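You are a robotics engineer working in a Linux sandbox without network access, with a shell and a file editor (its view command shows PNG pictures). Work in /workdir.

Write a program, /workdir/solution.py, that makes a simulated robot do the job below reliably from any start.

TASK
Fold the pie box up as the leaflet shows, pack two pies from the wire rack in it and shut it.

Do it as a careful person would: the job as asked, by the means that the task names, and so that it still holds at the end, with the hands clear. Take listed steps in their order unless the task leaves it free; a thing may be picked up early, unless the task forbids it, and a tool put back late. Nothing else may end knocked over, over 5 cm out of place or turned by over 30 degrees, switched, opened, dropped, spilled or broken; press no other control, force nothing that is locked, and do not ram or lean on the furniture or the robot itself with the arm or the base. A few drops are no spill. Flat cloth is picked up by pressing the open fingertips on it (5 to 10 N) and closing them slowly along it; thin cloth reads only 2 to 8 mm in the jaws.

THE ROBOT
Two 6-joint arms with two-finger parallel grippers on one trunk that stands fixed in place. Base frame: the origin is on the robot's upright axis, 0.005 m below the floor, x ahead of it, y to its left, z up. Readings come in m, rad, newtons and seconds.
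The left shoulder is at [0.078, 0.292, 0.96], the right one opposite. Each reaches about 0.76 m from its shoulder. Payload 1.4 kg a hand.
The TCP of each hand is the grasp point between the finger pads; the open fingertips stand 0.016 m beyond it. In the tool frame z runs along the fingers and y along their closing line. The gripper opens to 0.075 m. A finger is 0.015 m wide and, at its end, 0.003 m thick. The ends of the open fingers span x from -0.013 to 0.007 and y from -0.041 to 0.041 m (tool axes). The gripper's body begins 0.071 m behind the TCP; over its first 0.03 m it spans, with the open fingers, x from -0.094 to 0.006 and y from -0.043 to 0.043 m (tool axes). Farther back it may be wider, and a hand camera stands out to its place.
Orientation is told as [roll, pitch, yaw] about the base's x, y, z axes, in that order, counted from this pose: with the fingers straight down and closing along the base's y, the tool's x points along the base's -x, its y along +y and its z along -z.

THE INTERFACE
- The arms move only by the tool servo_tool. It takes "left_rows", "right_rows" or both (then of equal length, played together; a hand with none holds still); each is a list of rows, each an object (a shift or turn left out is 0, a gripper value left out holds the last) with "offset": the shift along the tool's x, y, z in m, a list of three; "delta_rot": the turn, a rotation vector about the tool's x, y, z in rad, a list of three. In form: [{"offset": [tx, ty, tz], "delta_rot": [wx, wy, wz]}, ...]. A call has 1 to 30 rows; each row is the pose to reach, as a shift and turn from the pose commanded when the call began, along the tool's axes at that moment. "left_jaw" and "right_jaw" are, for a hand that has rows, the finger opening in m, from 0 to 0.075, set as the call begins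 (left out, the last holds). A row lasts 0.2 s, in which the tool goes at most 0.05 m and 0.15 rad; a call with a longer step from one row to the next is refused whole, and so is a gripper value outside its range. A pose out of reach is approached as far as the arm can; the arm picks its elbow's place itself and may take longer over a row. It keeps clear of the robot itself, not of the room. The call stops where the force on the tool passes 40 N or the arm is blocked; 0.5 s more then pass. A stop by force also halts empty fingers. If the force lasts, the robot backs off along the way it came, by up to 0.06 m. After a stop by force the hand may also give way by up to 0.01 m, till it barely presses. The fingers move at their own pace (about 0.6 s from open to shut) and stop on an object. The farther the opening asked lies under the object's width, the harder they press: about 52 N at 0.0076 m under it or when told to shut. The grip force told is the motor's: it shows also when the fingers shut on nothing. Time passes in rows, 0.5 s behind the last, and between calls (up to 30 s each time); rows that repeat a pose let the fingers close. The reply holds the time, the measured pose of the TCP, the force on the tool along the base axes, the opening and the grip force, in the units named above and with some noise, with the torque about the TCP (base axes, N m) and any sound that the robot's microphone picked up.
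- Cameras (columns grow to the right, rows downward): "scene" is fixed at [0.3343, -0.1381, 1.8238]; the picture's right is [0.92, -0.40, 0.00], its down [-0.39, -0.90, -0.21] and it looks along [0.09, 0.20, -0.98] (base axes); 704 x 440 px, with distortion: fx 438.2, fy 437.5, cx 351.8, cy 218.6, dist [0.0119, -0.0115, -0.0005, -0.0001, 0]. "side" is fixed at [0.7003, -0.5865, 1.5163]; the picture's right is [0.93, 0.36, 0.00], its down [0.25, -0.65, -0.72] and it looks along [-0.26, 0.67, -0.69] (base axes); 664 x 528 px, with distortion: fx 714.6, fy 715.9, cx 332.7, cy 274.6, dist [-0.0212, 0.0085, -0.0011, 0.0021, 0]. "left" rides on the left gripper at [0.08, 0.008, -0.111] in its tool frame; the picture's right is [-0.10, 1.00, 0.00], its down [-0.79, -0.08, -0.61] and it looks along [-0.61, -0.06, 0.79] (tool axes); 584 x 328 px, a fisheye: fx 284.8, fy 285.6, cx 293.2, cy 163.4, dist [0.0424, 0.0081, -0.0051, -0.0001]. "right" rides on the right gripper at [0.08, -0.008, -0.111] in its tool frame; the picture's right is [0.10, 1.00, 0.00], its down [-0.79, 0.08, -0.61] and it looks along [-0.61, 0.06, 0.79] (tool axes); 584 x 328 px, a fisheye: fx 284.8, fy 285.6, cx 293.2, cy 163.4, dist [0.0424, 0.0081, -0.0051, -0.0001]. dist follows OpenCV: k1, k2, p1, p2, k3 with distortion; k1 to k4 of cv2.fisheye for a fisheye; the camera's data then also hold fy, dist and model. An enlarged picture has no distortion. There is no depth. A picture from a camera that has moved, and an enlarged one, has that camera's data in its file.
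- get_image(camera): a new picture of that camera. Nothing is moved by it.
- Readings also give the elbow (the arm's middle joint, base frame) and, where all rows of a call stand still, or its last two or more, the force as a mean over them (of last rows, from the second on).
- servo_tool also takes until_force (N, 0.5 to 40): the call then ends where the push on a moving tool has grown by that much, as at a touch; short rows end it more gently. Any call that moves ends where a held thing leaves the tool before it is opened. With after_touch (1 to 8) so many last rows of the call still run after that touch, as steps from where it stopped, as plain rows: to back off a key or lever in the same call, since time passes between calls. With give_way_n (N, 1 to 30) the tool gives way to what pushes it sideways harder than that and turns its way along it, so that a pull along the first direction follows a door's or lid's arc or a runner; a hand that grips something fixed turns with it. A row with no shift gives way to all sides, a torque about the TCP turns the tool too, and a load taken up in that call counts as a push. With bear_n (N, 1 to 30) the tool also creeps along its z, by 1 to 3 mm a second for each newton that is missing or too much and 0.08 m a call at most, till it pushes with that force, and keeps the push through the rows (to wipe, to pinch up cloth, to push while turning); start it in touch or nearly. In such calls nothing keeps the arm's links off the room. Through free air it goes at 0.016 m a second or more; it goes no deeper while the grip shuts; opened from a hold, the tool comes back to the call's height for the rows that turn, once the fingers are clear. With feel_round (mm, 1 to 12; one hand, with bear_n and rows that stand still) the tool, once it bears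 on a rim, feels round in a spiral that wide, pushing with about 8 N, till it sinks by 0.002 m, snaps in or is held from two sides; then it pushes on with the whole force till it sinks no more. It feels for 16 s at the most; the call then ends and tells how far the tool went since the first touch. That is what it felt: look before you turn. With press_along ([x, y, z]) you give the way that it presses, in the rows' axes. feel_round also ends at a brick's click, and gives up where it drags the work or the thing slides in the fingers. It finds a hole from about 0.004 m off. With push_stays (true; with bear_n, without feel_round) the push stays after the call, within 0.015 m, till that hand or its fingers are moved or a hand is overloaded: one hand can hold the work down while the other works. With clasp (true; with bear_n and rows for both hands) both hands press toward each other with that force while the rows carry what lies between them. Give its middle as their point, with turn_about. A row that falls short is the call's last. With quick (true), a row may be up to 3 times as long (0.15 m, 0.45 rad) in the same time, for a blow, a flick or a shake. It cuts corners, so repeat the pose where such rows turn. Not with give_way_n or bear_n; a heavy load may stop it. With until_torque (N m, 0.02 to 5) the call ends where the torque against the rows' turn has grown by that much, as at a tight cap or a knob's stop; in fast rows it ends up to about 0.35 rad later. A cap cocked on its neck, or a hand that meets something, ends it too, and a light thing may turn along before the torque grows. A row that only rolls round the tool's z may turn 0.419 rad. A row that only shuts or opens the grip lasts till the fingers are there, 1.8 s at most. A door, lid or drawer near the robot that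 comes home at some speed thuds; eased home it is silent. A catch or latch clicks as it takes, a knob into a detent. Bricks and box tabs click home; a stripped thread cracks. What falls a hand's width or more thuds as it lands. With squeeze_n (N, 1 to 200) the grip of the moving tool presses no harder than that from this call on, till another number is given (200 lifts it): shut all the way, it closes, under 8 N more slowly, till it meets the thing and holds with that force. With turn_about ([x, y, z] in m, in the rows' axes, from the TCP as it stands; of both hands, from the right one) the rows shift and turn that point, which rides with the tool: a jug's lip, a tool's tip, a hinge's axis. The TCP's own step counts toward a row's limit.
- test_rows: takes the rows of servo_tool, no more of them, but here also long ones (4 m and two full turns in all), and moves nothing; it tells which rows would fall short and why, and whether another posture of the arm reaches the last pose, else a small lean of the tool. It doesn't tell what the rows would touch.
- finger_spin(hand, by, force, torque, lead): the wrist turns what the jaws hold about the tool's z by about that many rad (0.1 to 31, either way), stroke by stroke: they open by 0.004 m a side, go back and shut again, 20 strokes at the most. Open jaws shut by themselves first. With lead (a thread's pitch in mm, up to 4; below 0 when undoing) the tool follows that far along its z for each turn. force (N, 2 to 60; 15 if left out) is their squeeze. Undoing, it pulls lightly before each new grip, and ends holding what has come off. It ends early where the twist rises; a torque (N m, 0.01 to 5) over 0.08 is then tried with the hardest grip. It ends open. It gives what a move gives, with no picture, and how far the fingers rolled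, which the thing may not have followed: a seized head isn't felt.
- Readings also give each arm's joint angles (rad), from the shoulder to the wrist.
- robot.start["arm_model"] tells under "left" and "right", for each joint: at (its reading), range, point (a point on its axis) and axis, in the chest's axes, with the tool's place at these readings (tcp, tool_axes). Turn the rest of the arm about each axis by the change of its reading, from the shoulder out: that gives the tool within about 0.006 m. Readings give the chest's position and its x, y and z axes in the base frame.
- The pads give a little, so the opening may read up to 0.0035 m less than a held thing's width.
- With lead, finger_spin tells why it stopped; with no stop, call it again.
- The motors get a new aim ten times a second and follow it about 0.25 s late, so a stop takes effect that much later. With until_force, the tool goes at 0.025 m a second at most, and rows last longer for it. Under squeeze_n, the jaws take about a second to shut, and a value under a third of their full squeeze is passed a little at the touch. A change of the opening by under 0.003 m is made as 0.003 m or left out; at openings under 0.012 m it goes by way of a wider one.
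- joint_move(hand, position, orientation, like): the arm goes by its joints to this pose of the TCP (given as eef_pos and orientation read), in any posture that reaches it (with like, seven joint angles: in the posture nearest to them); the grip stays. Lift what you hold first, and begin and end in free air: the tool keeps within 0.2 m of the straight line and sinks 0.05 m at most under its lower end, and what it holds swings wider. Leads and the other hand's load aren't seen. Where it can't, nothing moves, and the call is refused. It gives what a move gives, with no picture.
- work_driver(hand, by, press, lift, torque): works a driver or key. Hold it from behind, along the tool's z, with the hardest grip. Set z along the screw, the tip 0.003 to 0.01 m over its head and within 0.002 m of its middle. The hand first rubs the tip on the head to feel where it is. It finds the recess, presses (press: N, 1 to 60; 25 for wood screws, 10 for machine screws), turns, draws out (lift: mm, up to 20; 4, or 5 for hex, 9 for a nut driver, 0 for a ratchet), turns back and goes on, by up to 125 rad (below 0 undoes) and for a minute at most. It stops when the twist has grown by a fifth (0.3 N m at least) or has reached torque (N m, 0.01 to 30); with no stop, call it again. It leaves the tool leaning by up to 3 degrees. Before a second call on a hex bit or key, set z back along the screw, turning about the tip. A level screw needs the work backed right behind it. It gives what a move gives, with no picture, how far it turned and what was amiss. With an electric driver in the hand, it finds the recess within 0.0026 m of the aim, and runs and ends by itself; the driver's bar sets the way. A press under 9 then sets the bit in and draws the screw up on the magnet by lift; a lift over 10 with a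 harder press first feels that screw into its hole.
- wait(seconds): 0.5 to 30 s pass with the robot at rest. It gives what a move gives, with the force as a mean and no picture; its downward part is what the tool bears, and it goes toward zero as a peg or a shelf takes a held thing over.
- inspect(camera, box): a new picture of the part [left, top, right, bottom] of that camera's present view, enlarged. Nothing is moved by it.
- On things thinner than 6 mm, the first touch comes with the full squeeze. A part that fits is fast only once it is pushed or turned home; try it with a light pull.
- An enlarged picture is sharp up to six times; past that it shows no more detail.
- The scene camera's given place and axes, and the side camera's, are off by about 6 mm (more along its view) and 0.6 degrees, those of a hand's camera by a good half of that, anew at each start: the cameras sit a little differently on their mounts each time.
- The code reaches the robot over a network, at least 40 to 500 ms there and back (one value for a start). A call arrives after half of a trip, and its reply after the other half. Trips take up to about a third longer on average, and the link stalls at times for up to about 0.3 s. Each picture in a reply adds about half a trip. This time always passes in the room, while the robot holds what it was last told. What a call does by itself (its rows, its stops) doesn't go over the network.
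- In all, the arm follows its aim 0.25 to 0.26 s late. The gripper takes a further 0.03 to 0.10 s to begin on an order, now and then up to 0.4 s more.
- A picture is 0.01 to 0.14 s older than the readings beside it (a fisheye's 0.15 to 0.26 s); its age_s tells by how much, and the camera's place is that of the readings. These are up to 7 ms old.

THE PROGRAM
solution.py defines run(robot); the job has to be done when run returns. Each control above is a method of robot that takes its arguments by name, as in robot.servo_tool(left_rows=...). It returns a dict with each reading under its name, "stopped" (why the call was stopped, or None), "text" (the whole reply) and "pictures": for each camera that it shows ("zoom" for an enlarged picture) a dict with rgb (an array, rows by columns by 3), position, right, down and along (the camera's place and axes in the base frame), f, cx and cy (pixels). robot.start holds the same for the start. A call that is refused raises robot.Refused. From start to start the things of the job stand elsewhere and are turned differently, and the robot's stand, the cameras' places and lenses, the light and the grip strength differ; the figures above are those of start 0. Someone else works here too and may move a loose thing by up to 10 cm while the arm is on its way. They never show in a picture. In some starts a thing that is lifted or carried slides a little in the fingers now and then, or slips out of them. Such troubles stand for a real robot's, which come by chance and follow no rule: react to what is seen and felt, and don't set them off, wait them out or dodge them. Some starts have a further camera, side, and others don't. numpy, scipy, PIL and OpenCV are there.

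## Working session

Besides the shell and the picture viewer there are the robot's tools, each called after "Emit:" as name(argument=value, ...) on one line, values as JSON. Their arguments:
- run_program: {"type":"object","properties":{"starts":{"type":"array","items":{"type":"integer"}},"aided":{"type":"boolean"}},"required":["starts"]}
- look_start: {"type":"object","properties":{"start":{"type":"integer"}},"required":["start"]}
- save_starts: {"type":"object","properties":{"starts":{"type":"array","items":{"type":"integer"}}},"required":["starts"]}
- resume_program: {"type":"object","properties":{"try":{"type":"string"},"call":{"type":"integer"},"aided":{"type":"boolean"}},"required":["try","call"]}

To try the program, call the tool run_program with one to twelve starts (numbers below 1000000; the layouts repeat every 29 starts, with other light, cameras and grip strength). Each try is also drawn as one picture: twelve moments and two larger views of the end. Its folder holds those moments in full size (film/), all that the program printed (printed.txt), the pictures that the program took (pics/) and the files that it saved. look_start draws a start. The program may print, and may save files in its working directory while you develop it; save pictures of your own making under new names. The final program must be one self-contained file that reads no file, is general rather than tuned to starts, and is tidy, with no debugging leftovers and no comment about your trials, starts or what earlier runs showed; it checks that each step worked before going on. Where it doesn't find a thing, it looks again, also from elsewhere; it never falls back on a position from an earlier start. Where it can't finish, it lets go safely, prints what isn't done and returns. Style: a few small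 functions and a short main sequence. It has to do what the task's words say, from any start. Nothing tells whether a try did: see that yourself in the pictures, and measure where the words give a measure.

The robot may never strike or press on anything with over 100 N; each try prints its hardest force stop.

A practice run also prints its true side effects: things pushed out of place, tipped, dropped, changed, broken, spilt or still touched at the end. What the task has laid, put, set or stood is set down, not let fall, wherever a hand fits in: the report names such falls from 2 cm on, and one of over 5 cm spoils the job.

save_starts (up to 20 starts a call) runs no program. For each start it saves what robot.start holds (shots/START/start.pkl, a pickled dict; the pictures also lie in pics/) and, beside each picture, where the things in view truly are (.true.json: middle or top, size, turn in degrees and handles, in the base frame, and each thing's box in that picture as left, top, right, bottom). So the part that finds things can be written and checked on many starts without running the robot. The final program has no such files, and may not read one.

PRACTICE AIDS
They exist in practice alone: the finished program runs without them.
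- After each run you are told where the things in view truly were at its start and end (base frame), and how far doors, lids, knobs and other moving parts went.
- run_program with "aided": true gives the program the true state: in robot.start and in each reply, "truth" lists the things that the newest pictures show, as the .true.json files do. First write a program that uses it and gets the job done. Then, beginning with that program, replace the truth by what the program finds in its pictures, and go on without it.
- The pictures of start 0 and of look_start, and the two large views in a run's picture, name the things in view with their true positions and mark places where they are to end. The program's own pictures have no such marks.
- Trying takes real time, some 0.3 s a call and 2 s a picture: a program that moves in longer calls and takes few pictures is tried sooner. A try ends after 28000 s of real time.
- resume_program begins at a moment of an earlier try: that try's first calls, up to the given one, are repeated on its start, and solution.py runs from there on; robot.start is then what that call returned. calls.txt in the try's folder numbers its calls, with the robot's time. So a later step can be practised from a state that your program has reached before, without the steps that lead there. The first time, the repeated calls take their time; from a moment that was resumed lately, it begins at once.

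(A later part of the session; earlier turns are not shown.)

```bash
cd /workdir && cat s/e_rig.py s/b_arm.py
```

```text
# ---------------------------------------------------------------- moving

Aim = namedtuple("Aim", "tool point width")     # pose of a hand, its point that touches, its opening
Plan = namedtuple("Plan", "cost hand way aims centres radii")
TIP = 14.5
TOO_TIGHT = 12      # cost of a plan in which an arm would brush against something
TRUNK = solid(pose(), [(-100, -420, 0), (175, 420, 915)])
COLUMN = solid(pose(), [(-100, -90, 0), (90, 90, 915)])
BEAM = grid([-30, 45, 120], range(-390, 400, 60), [880])       # middles of balls that fill the top of the trunk
TABLE_HEIGHT = 735      # of a common table: the search for the blank begins there


def fingers(frame, at, roll, width, pitch, flip, tip=0):
    """A hand that points down a frame's z and closes along its x, then rolls about y and leans toward its camera.

    The finger on the low side of x (tip -1), that on the high side (1) or their middle (0) ends at the given point.
    """
    point = np.array([np.clip(pitch, -5.5, 6.5) * abs(tip), tip * flip * width / 2, TIP])
    return Aim(frame @ pose(ry(-roll) @ rz(-90 * flip) @ DOWN @ ry(-pitch), at) @ pose(at=-point), point, width)


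def raised(aim, height):
    return aim._replace(tool=pose(at=[0, 0, height]) @ aim.tool)


def drawn_back(aim, way):
    return aim._replace(tool=aim.tool @ pose(at=[0, 0, -way]))


class Rig:
    """The robot with its two arms, and what it knows of the table."""

    def __init__(self, robot):
        self.robot = robot
        self.arms = {hand: Arm(hand, robot.start) for hand in HANDS}
        self.mounts = {name: pose() for name in robot.start["pictures"] if name not in HANDS}      # errors of the fixed cameras
        self.box = Box(pose(at=[0, 0, TABLE_HEIGHT]))
        self.seen = self.box        # as last seen; self.box is as expected now
        self.brink = self.leaflet = self.rack = pose(at=[2000, 0, 0])     # out of the way until they are found
        self.rack_home = None       # where the rack stood, once it has been pulled
        self.pies, self.packed = [], []     # the loose ones, and those in the box in its own frame
        self.loose = tuple(PANELS)[1:]      # the panels that the tabs don't hold yet
        self.clicks = 0
        self.lid_home = False       # whether a finger has felt the lid go all the way down
        self.way_back = None        # while a pie is carried: the hand, and the aims that would set it down again
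        self.adrift = False
        self.read(robot.start)

    def read(self, reply):
        self.reply = reply
        self.clicks += reply["text"].count("click")
        for hand, arm in self.arms.items():
            joints = np.array(reply[hand + "_joint angles"])[JOINTS]
            arm.slack = np.clip(arm.slack + (joints - arm.joints) / 0.004, -1, 1)
            arm.joints, arm.jaw = joints, reply[hand + "_grip_width"] * 1000
        note(self, reply)
        return reply

    def view(self, camera, around=None):
        """A new picture; a fixed camera's can be enlarged round some points."""
        balls = [arm.balls(arm.joints, arm.jaw) for arm in self.arms.values()] + [(BEAM, [70] * len(BEAM))]
        if around is None or camera in HANDS:
            picture = self.robot.get_image(camera=camera)["pictures"][camera]
        else:
            whole = self.robot.start["pictures"][camera]
            spots = pixels(whole, place(inv(self.mounts[camera] @ camera_pose(whole)), around))
            size = np.array(whole["rgb"].shape[1::-1])
            corner = np.clip(spots.min(0), 0, size - 40)
            part = np.r_[corner, np.clip(spots.max(0), corner + 40, size)].astype(int).tolist()
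            picture = self.robot.inspect(camera=camera, box=part)["pictures"]["zoom"]
        arm = self.arms.get(camera)
        where = arm.camera(arm.joints, arm.slack, arm.error) if arm else self.mounts[camera] @ camera_pose(picture)
        return View(picture, where, *map(np.concatenate, zip(*balls)))

    def obstacles(self, but=()):
        things = {"leaflet": solid(self.leaflet @ pose(ry(15)), [(0, -215, 0), (200, 215, 300)]),
                  "rack": solid(self.rack, [(-96, -62, -20), (96, 62, 3)])}
        things.update((index, solid(pie, [(-24, -47, -7), (24, 47, 19)])) for index, pie in enumerate(self.pies))
        return [block for name, block in things.items() if name not in but]

    def send(self, orders, options):
        """One call to the robot, with joint angles for both arms in each row."""
        for (hand, arm), part in zip(self.arms.items(), orders.swapaxes(0, 1)):
            if hand + "_rows" in options or (part != arm.order).any():
                options[hand + "_rows"] = [
                    {"offset": (step[:3, 3] / 1000).tolist(), "delta_rot": rotvec(step[:3, :3]).tolist()}
                    for step in inv(arm.chain(arm.order)[0]) @ arm.chain(part)[0]]
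                arm.order = part[-1]
        return self.read(self.robot.servo_tool(**options))

    def play(self, tracks, loads={}, **options):
        """Run joint tracks together, in at least a row for each entry, while the loads change evenly."""
        count = max(map(len, tracks.values()))
        for count in range(count, 400):
            leads = {hand: self.arms[hand].orders(track, loads.get(hand, 0), count) for hand, track in tracks.items()}
            if all(self.arms[hand].fits_rows(leads[hand]) for hand in tracks):
                break
        for hand, track in tracks.items():
            self.arms[hand].goal, self.arms[hand].load, options[hand + "_rows"] = track[-1], loads.get(hand, np.zeros(6)), []
        orders = np.stack([leads.get(hand, [arm.order] * count) for hand, arm in self.arms.items()], 1)
        while len(orders):
            reply = self.send(orders[:30], options)
            if not reply["stopped"] and "out of reach" not in reply["text"]:
                orders = orders[30:]
                continue
            for arm in self.arms.values():
                arm.order, self.adrift = arm.joints, True
            slip = re.search(r"row (\d+).*left the tool", reply["stopped"] or "")
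            if not slip or self.way_back:
                for arm in self.arms.values():
                    arm.goal, arm.load = arm.joints, np.zeros(6)
                raise Trouble(reply["stopped"] or "a move fell short")
            orders = orders[int(slip[1]) - 1:]       # card has only sprung off a finger: go on from there
            orders = np.concatenate([np.linspace([arm.joints for arm in self.arms.values()], orders[0], 6)[1:-1], orders])

    def track(self, hand, aims, step, swing):
        arm = self.arms[hand]
        track = arm.solve(through([arm.true(arm.goal)] + [aim.tool for aim in aims], step, swing)[1:])
        if arm.leeway(track).min() < 0:
            raise Trouble("out of reach")
        return track

    def move(self, hand, *aims, push=(0, 0, 0), jaw=None, squeeze=200, step=20, swing=0.12):
        """Go straight through the aims, pushing at the last with a force given in the box's axes."""
        track = self.track(hand, aims, step, swing)
        load = self.arms[hand].strain(track[-1], self.box.frame[:3, :3] @ push, aims[-1].point)
        options = {} if jaw is None else {hand + "_jaw": min(jaw, 75) / 1000, "squeeze_n": squeeze}
        self.play({hand: track}, {hand: load}, **options)

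    def force(self, most, **paths):
        """Go through aims against springy card: the motors are led by as much as the card bends the arms, up to a force."""
        for aims in zip(*paths.values()):
            aims = {self.arms[hand]: aim for hand, aim in zip(paths, aims)}
            for _ in range(3):
                jaws = {arm.hand + "_jaw": aim.width / 1000 for arm, aim in aims.items() if abs(aim.width - arm.jaw) > 3}
                self.play({arm.hand: self.track(arm.hand, [aim], 8, 0.07) for arm, aim in aims.items()},
                          {arm.hand: arm.burden(aim.point, most) for arm, aim in aims.items()}, squeeze_n=200, **jaws)
                miss = max(norm((arm.now() - aim.tool)[:3, 3]) for arm, aim in aims.items())
                if miss < 7:
                    break
            rep("force", *paths, snap=True)
            if miss > 24:
                raise Trouble("the card did not give way as it should")
        return miss

    def grip(self, hand, jaw, squeeze=200):
        arm = self.arms[hand]
        self.play({hand: arm.goal[None]}, {hand: arm.load}, squeeze_n=squeeze, **{hand + "_jaw": jaw / 1000})
        return arm.jaw

    def take(self, hand):
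        if not 1 < self.grip(hand, 0) < 8:
            raise Trouble("the jaws did not get hold of the card")

    def has_pie(self, hand):
        return 35 < self.arms[hand].jaw < 55 and "left the tool" not in self.reply["text"]

    def wait(self, seconds):
        self.read(self.robot.wait(seconds=seconds))

    def press(self, hand, aim, push, beside=None):
        """Set the fingertip down gently, then bear on it."""
        self.move(hand, beside or raised(aim, 10))
        self.move(hand, aim, step=3, jaw=aim.width and aim.width + 3)
        self.move(hand, aim, aim, aim, push=push)

    def let_go(self):
        """After trouble: set a pie down, take the push off both hands and open them, wide if they span springy card."""
        with suppress(Trouble):
            if self.way_back and self.has_pie(self.way_back[0]):
                self.move(*self.way_back, step=6)
        self.way_back = None
        for hand, arm in self.arms.items():
            with suppress(Trouble):
                self.play({hand: np.array([arm.joints] * 6)}, squeeze_n=200, **{hand + "_jaw": 0.075 if arm.jaw > 6 else 0.02})

    def regain(self):
        """A stop leaves it unsure what the motors were last told; a move by the joints settles that."""
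        for hand, arm in self.arms.items():
            tool = arm.chain(arm.order)[0]
            with suppress(self.robot.Refused):
                self.read(self.robot.joint_move(
                    hand=hand, position=(tool[:3, 3] / 1000).tolist(), like=np.insert(arm.order, 2, 0).tolist(),
                    orientation=Rotation.from_matrix(tool[:3, :3] @ DOWN).as_euler("xyz").tolist()))
        self.adrift = False

    def aloft(self, hand, joints):
        """The way straight up until the hand is over everything; it leans where its wrist can bend no more."""
        arm = self.arms[hand]
        tool, (centres, radii) = arm.true(joints), arm.balls(joints, 75)
        top = max(self.box.frame[2, 3] + 50, *(box.corners(name)[:, 2].max() for box in (self.box, self.seen) for name in PANELS))
        rise = max(top + 45 - (centres[:, 2] - radii).min(), 1)
        tools = through([tool, pose(at=[0, 0, rise]) @ tool], 20, 1)
        for _ in range(5):
            track = arm.solve(tools)
            excess = np.maximum(track[:, 3:4] - max(joints[3], arm.limits[1, 3] - 0.08), 0)
            tools[:, :3, :3] = turn(-0.7 * excess * arm.chain(track)[2][:, 3]) @ tools[:, :3, :3]
        return track[:max(1, np.argmin(np.r_[arm.leeway(track), 0] > 0.03))]

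    def travel(self, goals, **jaws):
        """Take the hands up, across and down to these joint angles."""
        def rise():
            self.play({hand: self.aloft(hand, self.arms[hand].goal) for hand in goals})
        if self.adrift:
            with suppress(Trouble):
                rise()
            self.regain()
        rise()
        ups, downs = {hand: self.arms[hand].goal for hand in goals}, {hand: self.aloft(hand, goals[hand])[::-1] for hand in goals}
        count = max(int(np.abs(ups[hand] - downs[hand][0]).sum() / 0.18) + 2 for hand in goals)
        self.play({hand: np.vstack([np.linspace(ups[hand], downs[hand][0], count), downs[hand]]) for hand in goals},
                  **{hand + "_jaw": jaw / 1000 for hand, jaw in jaws.items()}, **{"squeeze_n": 200} if jaws else {})

    def approach(self, **aims):
        """Bring the hands to these aims, and a hand without one out of the way."""
        self.travel({hand: arm.solve(aims[hand].tool) if hand in aims else arm.rest for hand, arm in self.arms.items()},
                    **{hand: aim.width for hand, aim in aims.items()})

    def plans(self, hand, aims_of, *choices, touching=(), boxes=(), down=0, dislike=lambda *way: 0):
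        """The ways to do a move that the arm can reach, also while it is led to press down; the roomiest first."""
        arm, ways = self.arms[hand], list(product(*choices))
        aims = [aims_of(*way) for way in ways]
        tools, points, widths = (np.array(part) for part in zip(*(zip(*each) for each in aims)))
        joints = arm.solve(tools)
        led = joints + arm.strain(joints, [0, 0, -down], points)
        (centres, radii), (ordered, _) = arm.balls(joints, widths), arm.balls(led, widths, truly=False)
        table = solid(self.box.frame, [(-2000, -2000, -500), (2000, 2000, 0)])
        card = [(np.array([inward for inward, _ in each]), each[0][1]) for each in zip(*(box.solids(touching) for box in boxes or [self.box]))]
        jumps = np.abs(np.diff(joints, axis=1, append=joints[:, -1:])).max(-1) > 2
        room = np.array([np.minimum(arm.leeway(joints) - jumps, arm.leeway(led) + 0.02) * 150 - 5,
                         np.minimum(clearance(centres, radii, [TRUNK]), clearance(ordered, radii, [TRUNK])),
                         clearance(centres, radii, card) * 2,
                         clearance(centres, radii, [table, *self.obstacles(touching)])]).min(-1)
        cost = np.exp(-room / 8).sum(0) + 2 * np.exp(-room[:2] / 3).sum(0) + [dislike(*way) for way in ways]
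        return [Plan(cost[i], hand, ways[i], aims[i], (centres[i], ordered[i]), radii)
                for i in np.argsort(cost) if room[:2, i].min() > -3 and cost[i] < TOO_TIGHT]


def best(*options):
    """The cheapest plan, or pair of plans that keep clear of each other; an option lists the plans for one hand or for both."""
    def crowding(one, other=None):
        if other is None:
            return 0
        gaps = np.minimum(*(cdist(a.reshape(-1, 3), b.reshape(-1, 3)) for a, b in zip(one.centres, other.centres)))
        gap = (gaps - np.resize(one.radii, len(gaps))[:, None] - np.resize(other.radii, gaps.shape[1])).min()
        return np.exp((12 - gap) / 8) + np.exp((20 - gap) / 25)
    least, chosen = TOO_TIGHT, None
    for first, *rest in options:
        for plans in product(first[:8], *rest):
            cost = sum(plan.cost for plan in plans)
            if cost < least and cost + crowding(*plans) < least:
                least, chosen = cost + crowding(*plans), plans
    if not chosen:
        raise Trouble("out of reach")
    rep("plan %.2f %s" % (least, [(p.hand[0], round(float(p.cost), 2), p.way) for p in chosen]), plain=True)
    return least, *chosen
# ---------------------------------------------------------------- arms

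JOINTS = [0, 1, 3, 4, 5, 6]
SQUARE = np.radians([0, 0, 90, 90, 90, 0])
LAG_UP = np.array([4.0, 11.0, 6.0, 7.0, 9.5, 6.5]) * 1e-3      # how far friction holds a joint back, rad
LAG_DOWN = -np.array([4.0, 18.0, 7.0, 8.5, 9.5, 6.0]) * 1e-3
STIFFNESS = np.array([80.0, 80, 80, 10, 10, 10])              # of the joints, N m per rad
PLAY = np.array([3.0, 1.0, 0.0, 0.0, 1.2, 1.0]) * 1e-3         # gear play behind the encoders, rad
LINK_MASS = np.array([1.47, 0.98, 0.47, 0.4, 0.6])
# Unknowns of an arm: its mount (6), joint zeros (6), sag per N m (6), link shifts (15), camera mount (6).
ERROR_MEAN = np.r_[np.zeros(12), 0, 0.8, 0.3, 7, 3, 0, np.zeros(21)] * 1e-3
ERROR_SPREAD = np.r_[[6000] * 3, [10] * 3, 1, 1, 1, 45, 35, 35, 0.01, 0.3, 0.3, 4, 4, 0.01,
                     [900] * 15, [3500] * 3, [4.5] * 3] * 1e-3


def finger_balls(*rows):
    return [(x, side * radius * 0.6, z, radius, side / 2) for side in (-1, 1) for z, radius, row in rows for x in row]


def opened(balls, width):
    return balls[:, :3] + np.multiply.outer(width, np.outer(balls[:, 4], [0, 1, 0]))


# Balls that fill a hand: centre in the tool's frame, radius, and how the ball moves with the opening.
TIP_BALLS = np.array(finger_balls((13, 2, (5, -4)), (4, 3, (4, -4, -11)), (-5, 5, (2, -8, -17)), (-15, 7, (0, -12, -24)),
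                                  (-25, 8, (-1, -17, -33))))
HAND_BALLS = np.array(
    finger_balls((-15, 7, (0, -24)), (-35, 10, (-3, -22, -41)), (-55, 13, (-5, -32, -60)), (-76, 15, (-8, -40, -72)))
    + [(x, y, -88, 20, 0) for x in (-10, -44, -78) for y in (-26, 26)]
    + [(-44, 0, -120, 42, 0), (-44, 0, -166, 42, 0), (86, 0, -119, 30, 0), (35, 0, -122, 18, 0)])


class Arm:
    """Kinematics of one arm: as its motors tell it, and as the cameras show it to be."""

    def __init__(self, hand, start):
        model, chest = start["arm_model"][hand], np.array(start["chest position"])
        self.hand = hand
        self.zero = np.array(model["at"])[JOINTS]
        self.limits = np.array(model["range"])[JOINTS].T
        self.points = (np.array(model["point"])[JOINTS] + chest) * 1000
        self.axes = unit(np.array(model["axis"])[JOINTS])
        self.tool = pose(turn(rotvec(np.array(model["tool_axes"]).T)), (model["tcp"] + chest) * 1000)
        self.lens = inv(self.tool) @ camera_pose(start["pictures"][hand])
        self.error = ERROR_MEAN.copy()
        self.joints = self.zero.copy()      # as read
        self.goal = self.zero.copy()        # as wanted
        self.order = self.zero.copy()       # as told to the motors
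        self.load = np.zeros(6)             # part of the order that makes the tool push
        self.slack = np.zeros(6)            # side of the gear play, -1 to 1
        self.jaw = start[hand + "_grip_width"] * 1000
        tool, pts, axes = self.chain(SQUARE)
        wrist = np.r_[pts[5, :2], pts[4, 2]]
        self.wrist = place(inv(tool), wrist)
        self.foot = np.r_[pts[0, :2], pts[1, 2]]
        self.lengths = norm(np.diff([self.foot, *pts[1:4], wrist], axis=0), axis=1)
        self.crook = np.arcsin(unit(pts[3] - pts[2])[2])
        self.signs = np.sign([axes[0, 2], axes[4, 0], axes[5, 2]])
        aside = pose(rz(55 if hand == "left" else -40), self.foot)
        self.rest = self.inverse(aside @ pose(DOWN, [260, 0, 10]))

    def chain(self, joints, error=None):
        """Tool pose, joint points and joint axes."""
        frame = pose()
        if error is not None:
            frame = pose(at=self.foot) @ nudge(error[:6]) @ pose(at=-self.foot)
        spins = turn(self.axes * (joints - self.zero)[..., None])
        points, axes = [], []
        for i in range(6):
            if error is not None and i:
                frame = frame @ pose(at=error[15 + 3 * i:18 + 3 * i])
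            spin = spins[..., i, :, :]
            frame = frame @ pose(spin, self.points[i] - spin @ self.points[i])
            points.append(place(frame, self.points[i]))
            axes.append(frame[..., :3, :3] @ self.axes[i])
        return frame @ self.tool, np.stack(points, -2), np.stack(axes, -2)

    def weight(self, joints):
        """Torque of the arm's own weight about each joint."""
        tool, points, axes = self.chain(joints)
        ends = np.concatenate([points, tool[..., None, :3, 3]], -2)
        middles = (ends[..., 1:-1, :] + ends[..., 2:, :]) / 2
        carried = np.triu(np.ones((6, 5)), -1) * LINK_MASS
        moments = carried @ middles - carried.sum(1)[:, None] * points
        return (np.cross(moments, [0, 0, -9.81e-3]) * axes).sum(-1)

    def strain(self, joints, force, point):
        """How far the motors must be led for this point of the tool to push with this force."""
        tool, points, axes = self.chain(joints)
        levers = place(tool, point[..., None, :]) - points
        return (axes * np.cross(levers, force)).sum(-1) / 1000 / STIFFNESS

    def burden(self, point, most):
        """How far the joints are bent now, but no farther than by that force on this point of the tool."""
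        bend = self.load + self.goal - self.joints
        force = np.linalg.lstsq(self.strain(self.joints, np.eye(3)[:, None], point).T, bend, rcond=None)[0]
        return bend * most / max(norm(force), most)

    def true(self, joints, slack=0.0, error=None):
        error = self.error if error is None else error
        return self.chain(joints + error[6:12] + error[12:18] * self.weight(joints) - PLAY * slack, error)[0]

    def now(self):
        return self.true(self.joints, self.slack)

    def camera(self, joints, slack, error):
        return self.true(joints, slack, error) @ self.lens @ nudge(error[-6:])

    def inverse(self, tool):
        """Joint angles that the motors would tell for these tool poses."""
        side, upper, fore, drop = self.lengths
        wrist = place(tool, self.wrist) - self.foot
        yaw = np.arctan2(wrist[..., 1], wrist[..., 0])
        rot = rz(-np.degrees(yaw)) @ tool[..., :3, :3] @ DOWN
        pitch = np.arctan2(rot[..., 0, 2], rot[..., 2, 2])
        roll = -np.arcsin(np.clip(rot[..., 1, 2], -1, 1))
        spin = np.arctan2(rot[..., 1, 0], rot[..., 1, 1])
        out = norm(wrist[..., :2], axis=-1) - side + drop * np.sin(pitch)
        up = wrist[..., 2] + drop * np.cos(pitch)
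        stretch = (out ** 2 + up ** 2 - upper ** 2 - fore ** 2) / (2 * upper * fore)
        bend = np.arccos(np.clip(stretch, -1, 1)) - np.maximum(stretch - 1, 0)
        lean = np.arctan2(out, up) - np.arctan2(fore * np.sin(bend), upper + fore * np.cos(bend))
        elbow = bend + self.crook
        return np.stack([self.signs[0] * yaw, lean, elbow, pitch + np.pi - lean - elbow,
                         np.pi / 2 + self.signs[1] * roll, self.signs[2] * spin], -1)

    def solve(self, tool):
        """Joint readings at which the tool truly has these poses."""
        ideal = self.inverse(tool)
        joints = ideal - self.error[6:12]
        for _ in range(3):
            joints[..., 2] = np.maximum(joints[..., 2], self.crook + 0.15)
            zeroed = self.chain(joints + self.error[6:12])[0]
            joints = self.inverse(tool @ inv(self.true(joints)) @ zeroed) - self.error[6:12]
        return joints

    def leeway(self, joints):
        """Least distance of the joints from their ends and from a straight elbow, rad."""
        ends = np.minimum(joints - self.limits[0], self.limits[1] - joints).min(-1)
        return np.minimum(ends, (joints[..., 2] - self.crook - 0.2) / 2)

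    def balls(self, joints, width, truly=True):
        """Centres and radii of balls that fill the hand and the arm, where these truly are or where the robot believes them."""
        tool, points, _ = self.chain(joints + self.error[6:12] * truly, self.error * truly)
        limbs = [points[..., i, :] * (1 - part) + points[..., i + 1, :] * part
                 for i, part in [(1, 0.5), (2, 0), (2, 0.3), (2, 0.55), (2, 0.8), (3, 0), (4, 0)]]
        centres = np.concatenate([place(tool, opened(HAND_BALLS, width)), np.stack(limbs, -2)], -2)
        return centres, np.r_[HAND_BALLS[:, 3], [42] * 6, 58]

    def orders(self, track, load, count):
        """What to tell the motors in so many rows: each joint is led by as much as friction and load hold it back."""
        part = np.linspace(0, 1, count + 1)[1:]
        track = np.stack([np.interp(part * len(track), range(len(track) + 1), one)
                          for one in np.vstack([self.goal, track]).T], -1)
        lead = np.clip(self.order - self.load - self.goal, LAG_DOWN, LAG_UP)
        last, leads = self.goal if self.load.any() else self.joints, []
        for joints in track:
            moved = np.abs(joints - last) > 0.0015
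            lead = np.where(moved, np.where(joints > last, LAG_UP, LAG_DOWN), lead)
            last = np.where(moved, joints, last)
            leads.append(lead)
        return np.clip(track + leads + self.load + part[:, None] * (load - self.load), *(self.limits + [[0.005], [-0.005]]))

    def fits_rows(self, orders):
        tools = self.chain(np.vstack([self.order, orders]))[0]
        steps = inv(tools[:-1]) @ tools[1:]
        return norm(steps[:, :3, 3], axis=1).max() < 48 and norm(rotvec(steps[:, :3, :3]), axis=1).max() < 0.147
```

```bash
cd /workdir && cat s/f_see.py
```

```text
# ---------------------------------------------------------------- seeing

Marks = namedtuple("Marks", "index spots normals")      # edge points, where they show, and the way across the edge there
Sighting = namedtuple("Sighting", "votes clarity box")      # support by all pictures, and its mean in the first
# What tells a thing from its surroundings: mixes of the logarithms of red, green and blue, and of thin grey lines.
PALE = [(0, 0, 1, 0), (-1, 0, 1, 0)]
BRIGHT = PALE[:1]
WOODEN = [(0, 0.5, 0, 0), (0, 1, -1, 0)]
BAKED = [(0.35, 0.45, -0.42, 0)]
WIRY, STEEL = [(0, 0, 0, 1.5)], [(-1, 0, 1, 0)]
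PIE, RACK = (50, 94), (189, 122)


def adjust(misfit, spread):
    """The values, of about this spread, that make the misfits least; gross misfits count little."""
    def costs(values):
        errors = misfit(values * spread)
        return np.r_[errors / (1 + errors ** 2) ** 0.35, values]
    return least_squares(costs, np.zeros(len(spread)), ftol=1e-4, max_nfev=30).x * spread


class View:
    """A picture and where it was taken from; the balls that fill the robot are blotted out."""

    def __init__(self, picture, camera, centres, radii):
        self.picture, self.camera = picture, camera
        shade = np.log(cv2.GaussianBlur(picture["rgb"].astype(np.float32), (0, 0), 0.7) + 8)
        brush = np.ones([int(picture["f"] / 220) * 2 + 1] * 2)
        self.shade = np.dstack([shade, cv2.dilate(cv2.morphologyEx(shade[..., 2] - shade[..., 0], cv2.MORPH_TOPHAT, brush), brush)])
        for centre, radius in zip(place(inv(camera), centres), radii):
            if centre[2] > 0.3 * norm(centre) and norm(centre) > 1.5 * radius:
                cv2.circle(self.shade, np.int32(pixels(picture, centre)), int(picture["f"] * radius / norm(centre)), (np.nan,) * 4, -1)

    def eye(self):
        return self.camera[:3, 3]

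    def spots(self, points):
        return pixels(self.picture, place(inv(self.camera), points))

    def across(self, edges):
        """Where edge points show, and the step of a millimetre out of their faces, in pixels."""
        spots = self.spots(edges[..., 0, :])
        along = unit(self.spots(edges[..., 0, :] + edges[..., 1, :]) - spots)
        scale = self.picture["f"] / norm(edges[..., 0, :] - self.eye(), axis=-1, keepdims=True)
        return spots, along[..., ::-1] * [-1, 1] * scale

    def contrast(self, edges, tints, reach):
        """For each of a batch of outlines, the share of it where both tints are stronger inside than outside."""
        spots, out = self.across(edges)
        step = (sample(self.shade, spots - reach * out) - sample(self.shade, spots + reach * out)) @ np.transpose(tints)
        return np.nan_to_num(np.clip(step.min(-1) / 0.2, 0, 1), nan=0.15).mean(-1)

    def support(self, edges):
        """For each edge point, how much the picture speaks for or against an edge of pale card there."""
        spots, out = self.across(edges)
        step = (sample(self.shade, spots - 2.2 * unit(out)) - sample(self.shade, spots + 2.2 * unit(out))) @ np.transpose(PALE)
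        return np.nan_to_num(np.clip((step / [0.3, 0.18]).max(-1), 0, 1) - 0.2)

    def marks(self, box, reach):
        """The sharpest drop in blue within so many pixels of each edge point that shows."""
        edges = box.edges()
        index = np.flatnonzero(box.shown(self.eye()))
        spots, out = self.across(edges[index])
        normals, ways = unit(out), np.arange(-reach - 1.5, reach + 1.6, 0.25)
        blue = sample(self.shade, spots[:, None] + normals[:, None] * ways[:, None])[..., 2]
        drop = np.nan_to_num(np.exp(blue[:, :-8]) - np.exp(blue[:, 8:])) / np.exp(blue.max(1, keepdims=True))
        peak = drop.argmax(1)
        good = (drop.max(1) > 0.07) & (peak > 0) & (peak < drop.shape[1] - 1)
        return Marks(index[good], (spots + normals * ways[peak + 4, None])[good], normals[good])

    def misfit(self, marks, edges, camera):
        """By how many pixels the edge points would miss their marks from there."""
        return ((pixels(self.picture, place(inv(camera), edges[marks.index, 0])) - marks.spots) * marks.normals).sum(-1)

    def align(self, box, swing):
        """Correct the camera's place, which may be turned by so many degrees, by how it shows the flat blank."""
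        edges = box.edges()
        turns = pose(turn(np.radians(grid(*[np.linspace(-swing, swing, count) for count in (27, 27, 5)]))))
        self.camera = self.camera @ turns[self.contrast(moved(self.camera @ inv(self.camera @ turns) @ box.frame, box.outline()[::3]), PALE, 6).argmax()]
        for reach in (12, 7, 4, 2):
            marks = self.marks(box, reach)
            self.camera = self.camera @ nudge(adjust(lambda twist: self.misfit(marks, edges, self.camera @ nudge(twist)) * 3 / reach,
                                                     np.repeat([10, 0.03], 3)))


def search(views, edges, tints, batches, reach, rise=0):
    """The frame, among batches of them and then round the best, in which an outline shows best, and how well."""
    def scores(frames):
        return np.mean([view.contrast(moved(frames, edges), tints, reach) for view in views], 0)
    frames = np.array([batch[scores(batch).argmax()] for batch in batches])
    for step in (reach / 2, reach / 4, reach / 6):
        frame, reach = frames[scores(frames).argmax()], max(2 * step, 1.5)
        steps = grid(*[range(-3, 4)] * 3, range(-rise, rise + 1)) * step
        frames = pose(turn(steps[:, :1] * [0, 0, 1 / norm(edges[:, 0], axis=1).max()]) @ frame[:3, :3], frame[:3, 3] + steps[:, 1:])
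    return frames[scores(frames).argmax()], scores(frames).max()


def oblong(length, width):
    return np.multiply([(-1, -1), (1, -1), (1, 1), (-1, 1)], (length / 2, width / 2))


def straight(length):
    """An edge along y, with its thing on the high side of x."""
    return np.array([((0, y, 0), (0, -1, 0)) for y in np.linspace(-length / 2, length / 2, 50)])


def find_brink(views, box):
    """The table's edge between the robot and the box."""
    lines = (pose(rz(angle), box[:3, 3]) @ pose(at=grid(range(-340, -80, 8), [0], [0])) for angle in range(-70, 71))
    brink, _ = search(views, straight(1300), WOODEN, lines, 30)
    return brink @ pose(at=place(inv(brink), box[:3, 3]) * [0, 1, 0])


def find_leaflet(views, box, brink):
    """The lower edge of the leaflet that stands behind the box."""
    places = place(pose(brink[:3, :3], box[:3, 3]), grid(range(150, 420, 6), range(-300, 301, 15), [0]))
    return search(views, rim(np.add(oblong(120, 410), (60, 0)), 10)[np.r_[:12, 53:106]], PALE, (pose(rz(angle) @ brink[:3, :3], places) for angle in range(-30, 31, 2)), 9)


def patch(frame, shift, step=5):
    return place(frame, grid(*[np.arange(-shift, shift + 1, step)] * 2, [0]))


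def nearby(frame, shift, step, angles):
    return (pose(rz(angle) @ frame[:3, :3], patch(frame, shift, step)) for angle in angles)


def find_rack(view, frame, shift):
    """The rack's patch of wires, then its bright frame."""
    frame, _ = search([view], rim(oblong(*RACK) * 1.05, 14), WIRY, nearby(frame, shift, 9, range(-90, 90, 7)), 9)
    wires = np.concatenate([rim(oblong(*RACK), 9), rim(oblong(*RACK) * [0.965, 0.945], 9) * [[1], [-1]]])
    return search([view], wires, STEEL, nearby(frame, 36, 3, np.arange(-15, 16, 2.5)), 1.8)


def find_pie(view, places):
    edges = rim(oblong(*PIE), 10)
    frame, seen = search([view], edges, BAKED, (pose(rz(angle), places) for angle in range(0, 180, 8)), 7)
    return frame, (seen + 2 * view.contrast(moved(frame[None], edges), BAKED, 6)[0]) / 3


def viewpoint(target, rot, distance, slant=19):
    """A hand whose camera has the target in sight, at that slant from the fingers' direction."""
    return Aim(pose(rot @ DOWN, target) @ pose(at=[distance * sin(slant) - 80, 0, 111 - distance * cos(slant)]), np.zeros(3), 0)


def tour(rig, hand, count=16):
    """Pictures of the blank from many postures of an arm, with its joint angles and gear play at each."""
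    arm = rig.arms[hand]

    def aims(spin, tilt, roll, x, distance):
        target = place(rig.box.frame, [x, 0, 0])
        return [viewpoint(target, rz(heading(target - arm.foot)) @ ry(-tilt) @ rx(roll) @ rz(spin), distance)]
    ways = [plan.way for plan in rig.plans(hand, aims, range(-100, 101, 25), (-15, 0, 15, 30, 45), range(-40, 41, 20),
                                           (-140, -60, 20), (250, 310)) if plan.cost < 0.2]
    shots = []
    for way in sorted(map(tuple, np.random.default_rng(0).permutation(ways)[:count])):
        rig.approach(**{hand: aims(*way)[0]})
        rig.wait(0.5)
        shots.append((rig.view(hand), arm.joints, arm.slack))
    return tuple(map(np.array, zip(*shots)))


def calibrate(rig, tours):
    """Find the arms' errors and the blank's place from what the hand cameras saw; gives the share of the edges that fit."""
    box, arms = rig.box, rig.arms.values()
    edges = box.edges()

    def cameras(values):
        frame = box.frame @ pose(rz(values[-1]), values[-4:-1])
        for arm, error, (_, joints, slack) in zip(arms, ERROR_MEAN + values[:-4].reshape(2, -1), tours):
            yield from box.frame @ inv(frame) @ arm.camera(joints, slack, error)

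    def misfit(values):
        return np.concatenate([view.misfit(mark, edges, camera) for view, mark, camera in zip(views, marks, cameras(values))])
    views = [view for seen, *_ in tours for view in seen]
    for view in views:
        view.align(box, 9)
    for noise in (8, 2):
        marks = [view.marks(box, 3) for view in views]
        values = adjust(lambda values: misfit(values) / noise, np.r_[ERROR_SPREAD, ERROR_SPREAD, 12, 12, 15, 0.6])
        for view, camera in zip(views, cameras(values)):
            view.camera = camera
    for arm, error in zip(arms, values[:-4].reshape(2, -1)):
        arm.error = ERROR_MEAN + error
    rig.box = Box(box.frame @ pose(rz(values[-1]), values[-4:-1]))
    return np.mean(np.abs(misfit(values)) < 1.5)


def around(frame, length, width, middle=0):
    return place(frame, grid([middle - length / 2, middle + length / 2], [-width / 2, width / 2], [0, 40]))


def lookout(rig, hand, target):
    """Joint angles at which a hand looks at the target from its own side, where it hides little from the scene camera."""
    arm, side = rig.arms[hand], 1 if hand == "left" else -1

    def aims(roll, spin, distance):
        return [viewpoint(target + [0, 130 * side, 0], rz(spin) @ rx(-side * roll), distance, 28)]
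    plans = rig.plans(hand, aims, (35, 25, 10, -10), (0, 20, -20, 45, -45), (400, 340),
                      dislike=lambda roll, spin, distance: (abs(spin) - roll - distance / 10) / 100)
    return arm.solve(plans[0].aims[0].tool) if plans else arm.rest


def glances(rig, frames, shifts):
    """Views of the table round some places from each camera in turn, and then of a wider part of it."""
    for shift, camera in product(shifts, [*rig.mounts, *HANDS[::-1]]):
        points = np.concatenate([around(frame, 2 * shift + 140, 2 * shift + 140) for frame in frames])
        rig.travel({hand: lookout(rig, hand, points.mean(0)) if hand == camera else arm.rest for hand, arm in rig.arms.items()})
        rig.wait(0.5)
        yield rig.view(camera, points)


def spot_box(rig, views=(), rise=0):
    """Search the whole table for the box: in these views together, then from each camera alone."""
    middle, outline = pose(at=[480, 50, rig.box.frame[2, 3]]), Box(pose(), rig.box.angles).outline()[::4]
    found = []
    for views in chain([views] * bool(views), ([view] for view in glances(rig, [middle], [400]))):
        found.append(search(views, outline, BRIGHT if standing_sides(rig.box) else PALE, nearby(middle, 348, 12, range(0, 360, 4)), 9, rise))
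        rep("spot %.2f" % found[-1][1], plain=True)
        if found[-1][1] > 0.36:
            break
    return Box(max(found, key=lambda one: one[1])[0], rig.box.angles)


def look_at_rack(rig):
    """Look where the rack should be, then all over the table, then closely at what looked most like it."""
    likeliest = 0
    for shift in (180, 450, 90):
        middle = rig.rack
        for view in glances(rig, [middle], [shift]):
            frame, seen = find_rack(view, middle, shift)
            rep("rack %.2f" % seen, plain=True)
            if seen > likeliest:
                likeliest, rig.rack = seen, frame
            if seen > 0.42:
                return
    raise Trouble("the rack is not in sight")


def next_pie(rig, view, found):
    """Another pie, or None. Off the rack and the box, it takes a better likeness."""
    usual = np.r_[place(rig.rack, grid(range(-85, 86, 5), range(-50, 51, 5), [10])), patch(rig.box.frame, 55) + [0, 0, 8]]
    for places, least in ((usual, 0.56), (patch(rig.rack, 330) - [0, 0, 4], 0.82)):
        for pie in found:
            places = places[norm(places - pie[:3, 3], axis=1) > 48]
        pie, seen = find_pie(view, places)
        rep("pie %.2f" % seen, plain=True)
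        if seen > least:
            return pie


def look_at_pies(rig):
    look_at_rack(rig)
    found = []
    for view in glances(rig, [rig.rack, rig.box.frame], (60, 300)):
        while (pie := next_pie(rig, view, found)) is not None:
            found.append(pie)
            if len(found) == 2:
                rig.pies = [pie for pie in found if not rig.box.holds(pie)]
                rig.packed = [inv(rig.box.frame) @ pie for pie in found if rig.box.holds(pie)]
                return
    raise Trouble("a pie is not in sight")


def survey(rig):
    """Find the things on the table, and measure the errors of arms and cameras against the flat blank."""
    for _ in range(3):
        rig.approach()
        views = [rig.view(camera) for camera in rig.mounts]
        rig.box = spot_box(rig, views, rise=5)
        frame = rig.box.frame
        rig.brink = find_brink(views, frame)
        rig.leaflet, _ = find_leaflet(views, frame, rig.brink)
        fit = calibrate(rig, [tour(rig, hand) for hand in HANDS])
        rig.approach()
        views = [rig.view(camera, around(frame, 540, 340, -58)) for camera in rig.mounts]
        rep("calibrated %.2f %s" % (fit, (find_box(views, Box(frame))[0] - frame)[:3, 3]), plain=True)
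        if fit > 0.8 and norm((find_box(views, Box(frame))[0] - frame)[:3, 3]) < 10:
            break
    else:
        raise Trouble("the hand cameras do not agree on the blank")
    for camera, view in zip(rig.mounts, views):
        view.align(rig.box, 2)
        rig.mounts[camera] = view.camera @ inv(camera_pose(view.picture))
    rig.seen, rig.rack = rig.box, rig.brink @ pose(at=[235, -280, rig.box.frame[2, 3] - frame[2, 3] + 10])
    look_at_pies(rig)
    look_at_box(rig)


def box_views(rig):
    rig.travel({hand: lookout(rig, hand, place(rig.box.frame, [-35, 0, 20])) for hand in HANDS}, left=0, right=0)
    rig.wait(0.5)
    return [rig.view(camera, surroundings(rig.box, 40)) for camera in ("scene", *HANDS)]


def surroundings(box, margin):
    return np.concatenate([box.edges()[::10, 0] + step for step in grid([-margin, margin], [-margin, margin], [0])])


def find_box(views, box, shift=120):
    """The place near its last one where a box of this shape shows best, and how well."""
    frames = nearby(box.frame, shift, 5, range(-shift // 4, shift // 4 + 1, 3))
    return search(views, box.outline(views[0].eye())[::3], BRIGHT, frames, 5)


def find_angles(views, box, names, step, last):
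    """The angles of some creases that the pictures support best, by edges of their own; in doubt, the expected ones."""
    expected = [box.angles[name] for name in names]
    angles = grid(*[np.arange(angle % step - last // 4 // step * step, last, step) for angle in expected])
    boxes = box.folded(dict(zip(names, angles.T)))
    edges = boxes.edges()
    moving = norm((edges[0] - edges[-1])[:, 0], axis=-1) > 8
    votes = -(3.5 + moving.sum() / 40) * np.log1p(norm(angles - expected, axis=1) / 8)
    for view in views:
        others = KDTree(view.spots(np.r_[edges[0, box.shown(view.eye()) & ~moving, 0], place(box.frame, SLOTS)]))
        own = others.query(view.spots(edges[:, moving, 0]))[0] > 4
        votes += (view.support(edges[:, moving]) * boxes.shown(view.eye(), moving) * own).sum(1)
    return box.folded(dict(zip(names, angles[votes.argmax()])))


def refine(views, box, loose, reach):
    """Fit the box's place, its loose creases and the hand cameras' bearings to the edges within so many pixels."""
    def changed(values):
        return (Box(box.frame @ pose(rz(values[2]), [*values[:2], 0]), box.angles).folded(
            {name: box.angles[name] + change for name, change in zip(loose, values[12:])}),
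            [view.camera @ pose(turn(twist)) for view, twist in zip(views, values[3:12].reshape(3, 3))])

    def misfit(values):
        trial, cameras = changed(values)
        edges = trial.edges()
        return np.concatenate([view.misfit(mark, edges, camera) for view, mark, camera in zip(views, marks, cameras)]) * 2 / reach
    marks = [view.marks(box, reach) for view in views]
    box, cameras = changed(adjust(misfit, np.r_[2, 2, 1, [0.0003] * 3, [0.002] * 6, [1.5] * len(loose)]))
    for view, camera in zip(views, cameras):
        view.camera = camera
    return box


def find_folds(views, box, loose):
    """The box as the pictures show it, beginning with a guess."""
    views = [copy(view) for view in views]
    box = Box(find_box(views[:1], box)[0], box.angles)
    if loose == LID:
        box = find_angles(views, box, LID[:2], 3, 96)
    for name in loose:
        box = find_angles(views, box, [name], 1.5, 150)
    for reach in (4, 2.5):
        box = refine(views, box, loose, reach)
    support = [view.support(box.edges()[None, box.shown(view.eye())]) for view in views]
    return Sighting(np.hstack(support).sum(), support[0].mean(), box)


def look_at_box(rig):
    """Find the box again after a step: as expected, unless the pictures fit its state before the step clearly better."""
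    for _ in range(4):
        before, views = rig.box.frame, box_views(rig)
        old, found = Box(before, rig.seen.angles), find_folds(views, rig.box, rig.loose)
        if norm((old.edges() - rig.box.edges())[:, 0], axis=1).mean() > 8:
            found = max(found._replace(votes=found.votes + 10), find_folds(views, old, rig.loose))
        box, seen = found.box, found.clarity > 0.22
        rep("look", box=box, seen=found.clarity)
        rig.box = box if seen else spot_box(rig)
        if seen and norm((box.frame - before)[:3, 3]) < 30:
            rig.seen = box
            return
    raise Trouble("the box can't be made out")


def come_to_box(rig, **aims):
    """Bring the hands to these aims and make sure that the box still lies where it was seen."""
    rig.approach(**aims)
    views = [rig.view(camera, surroundings(rig.box, 90)) for camera in ("scene", list(aims)[-1])]
    (frame, seen), (_, here) = find_box(views, rig.box), find_box(views, rig.box, 0)
    rep("check %.2f %.2f %.0f" % (here, seen, norm((frame - rig.box.frame)[:3, 3])), plain=True)
    if seen > here + 0.12:
        raise Trouble("the box has been moved")
```

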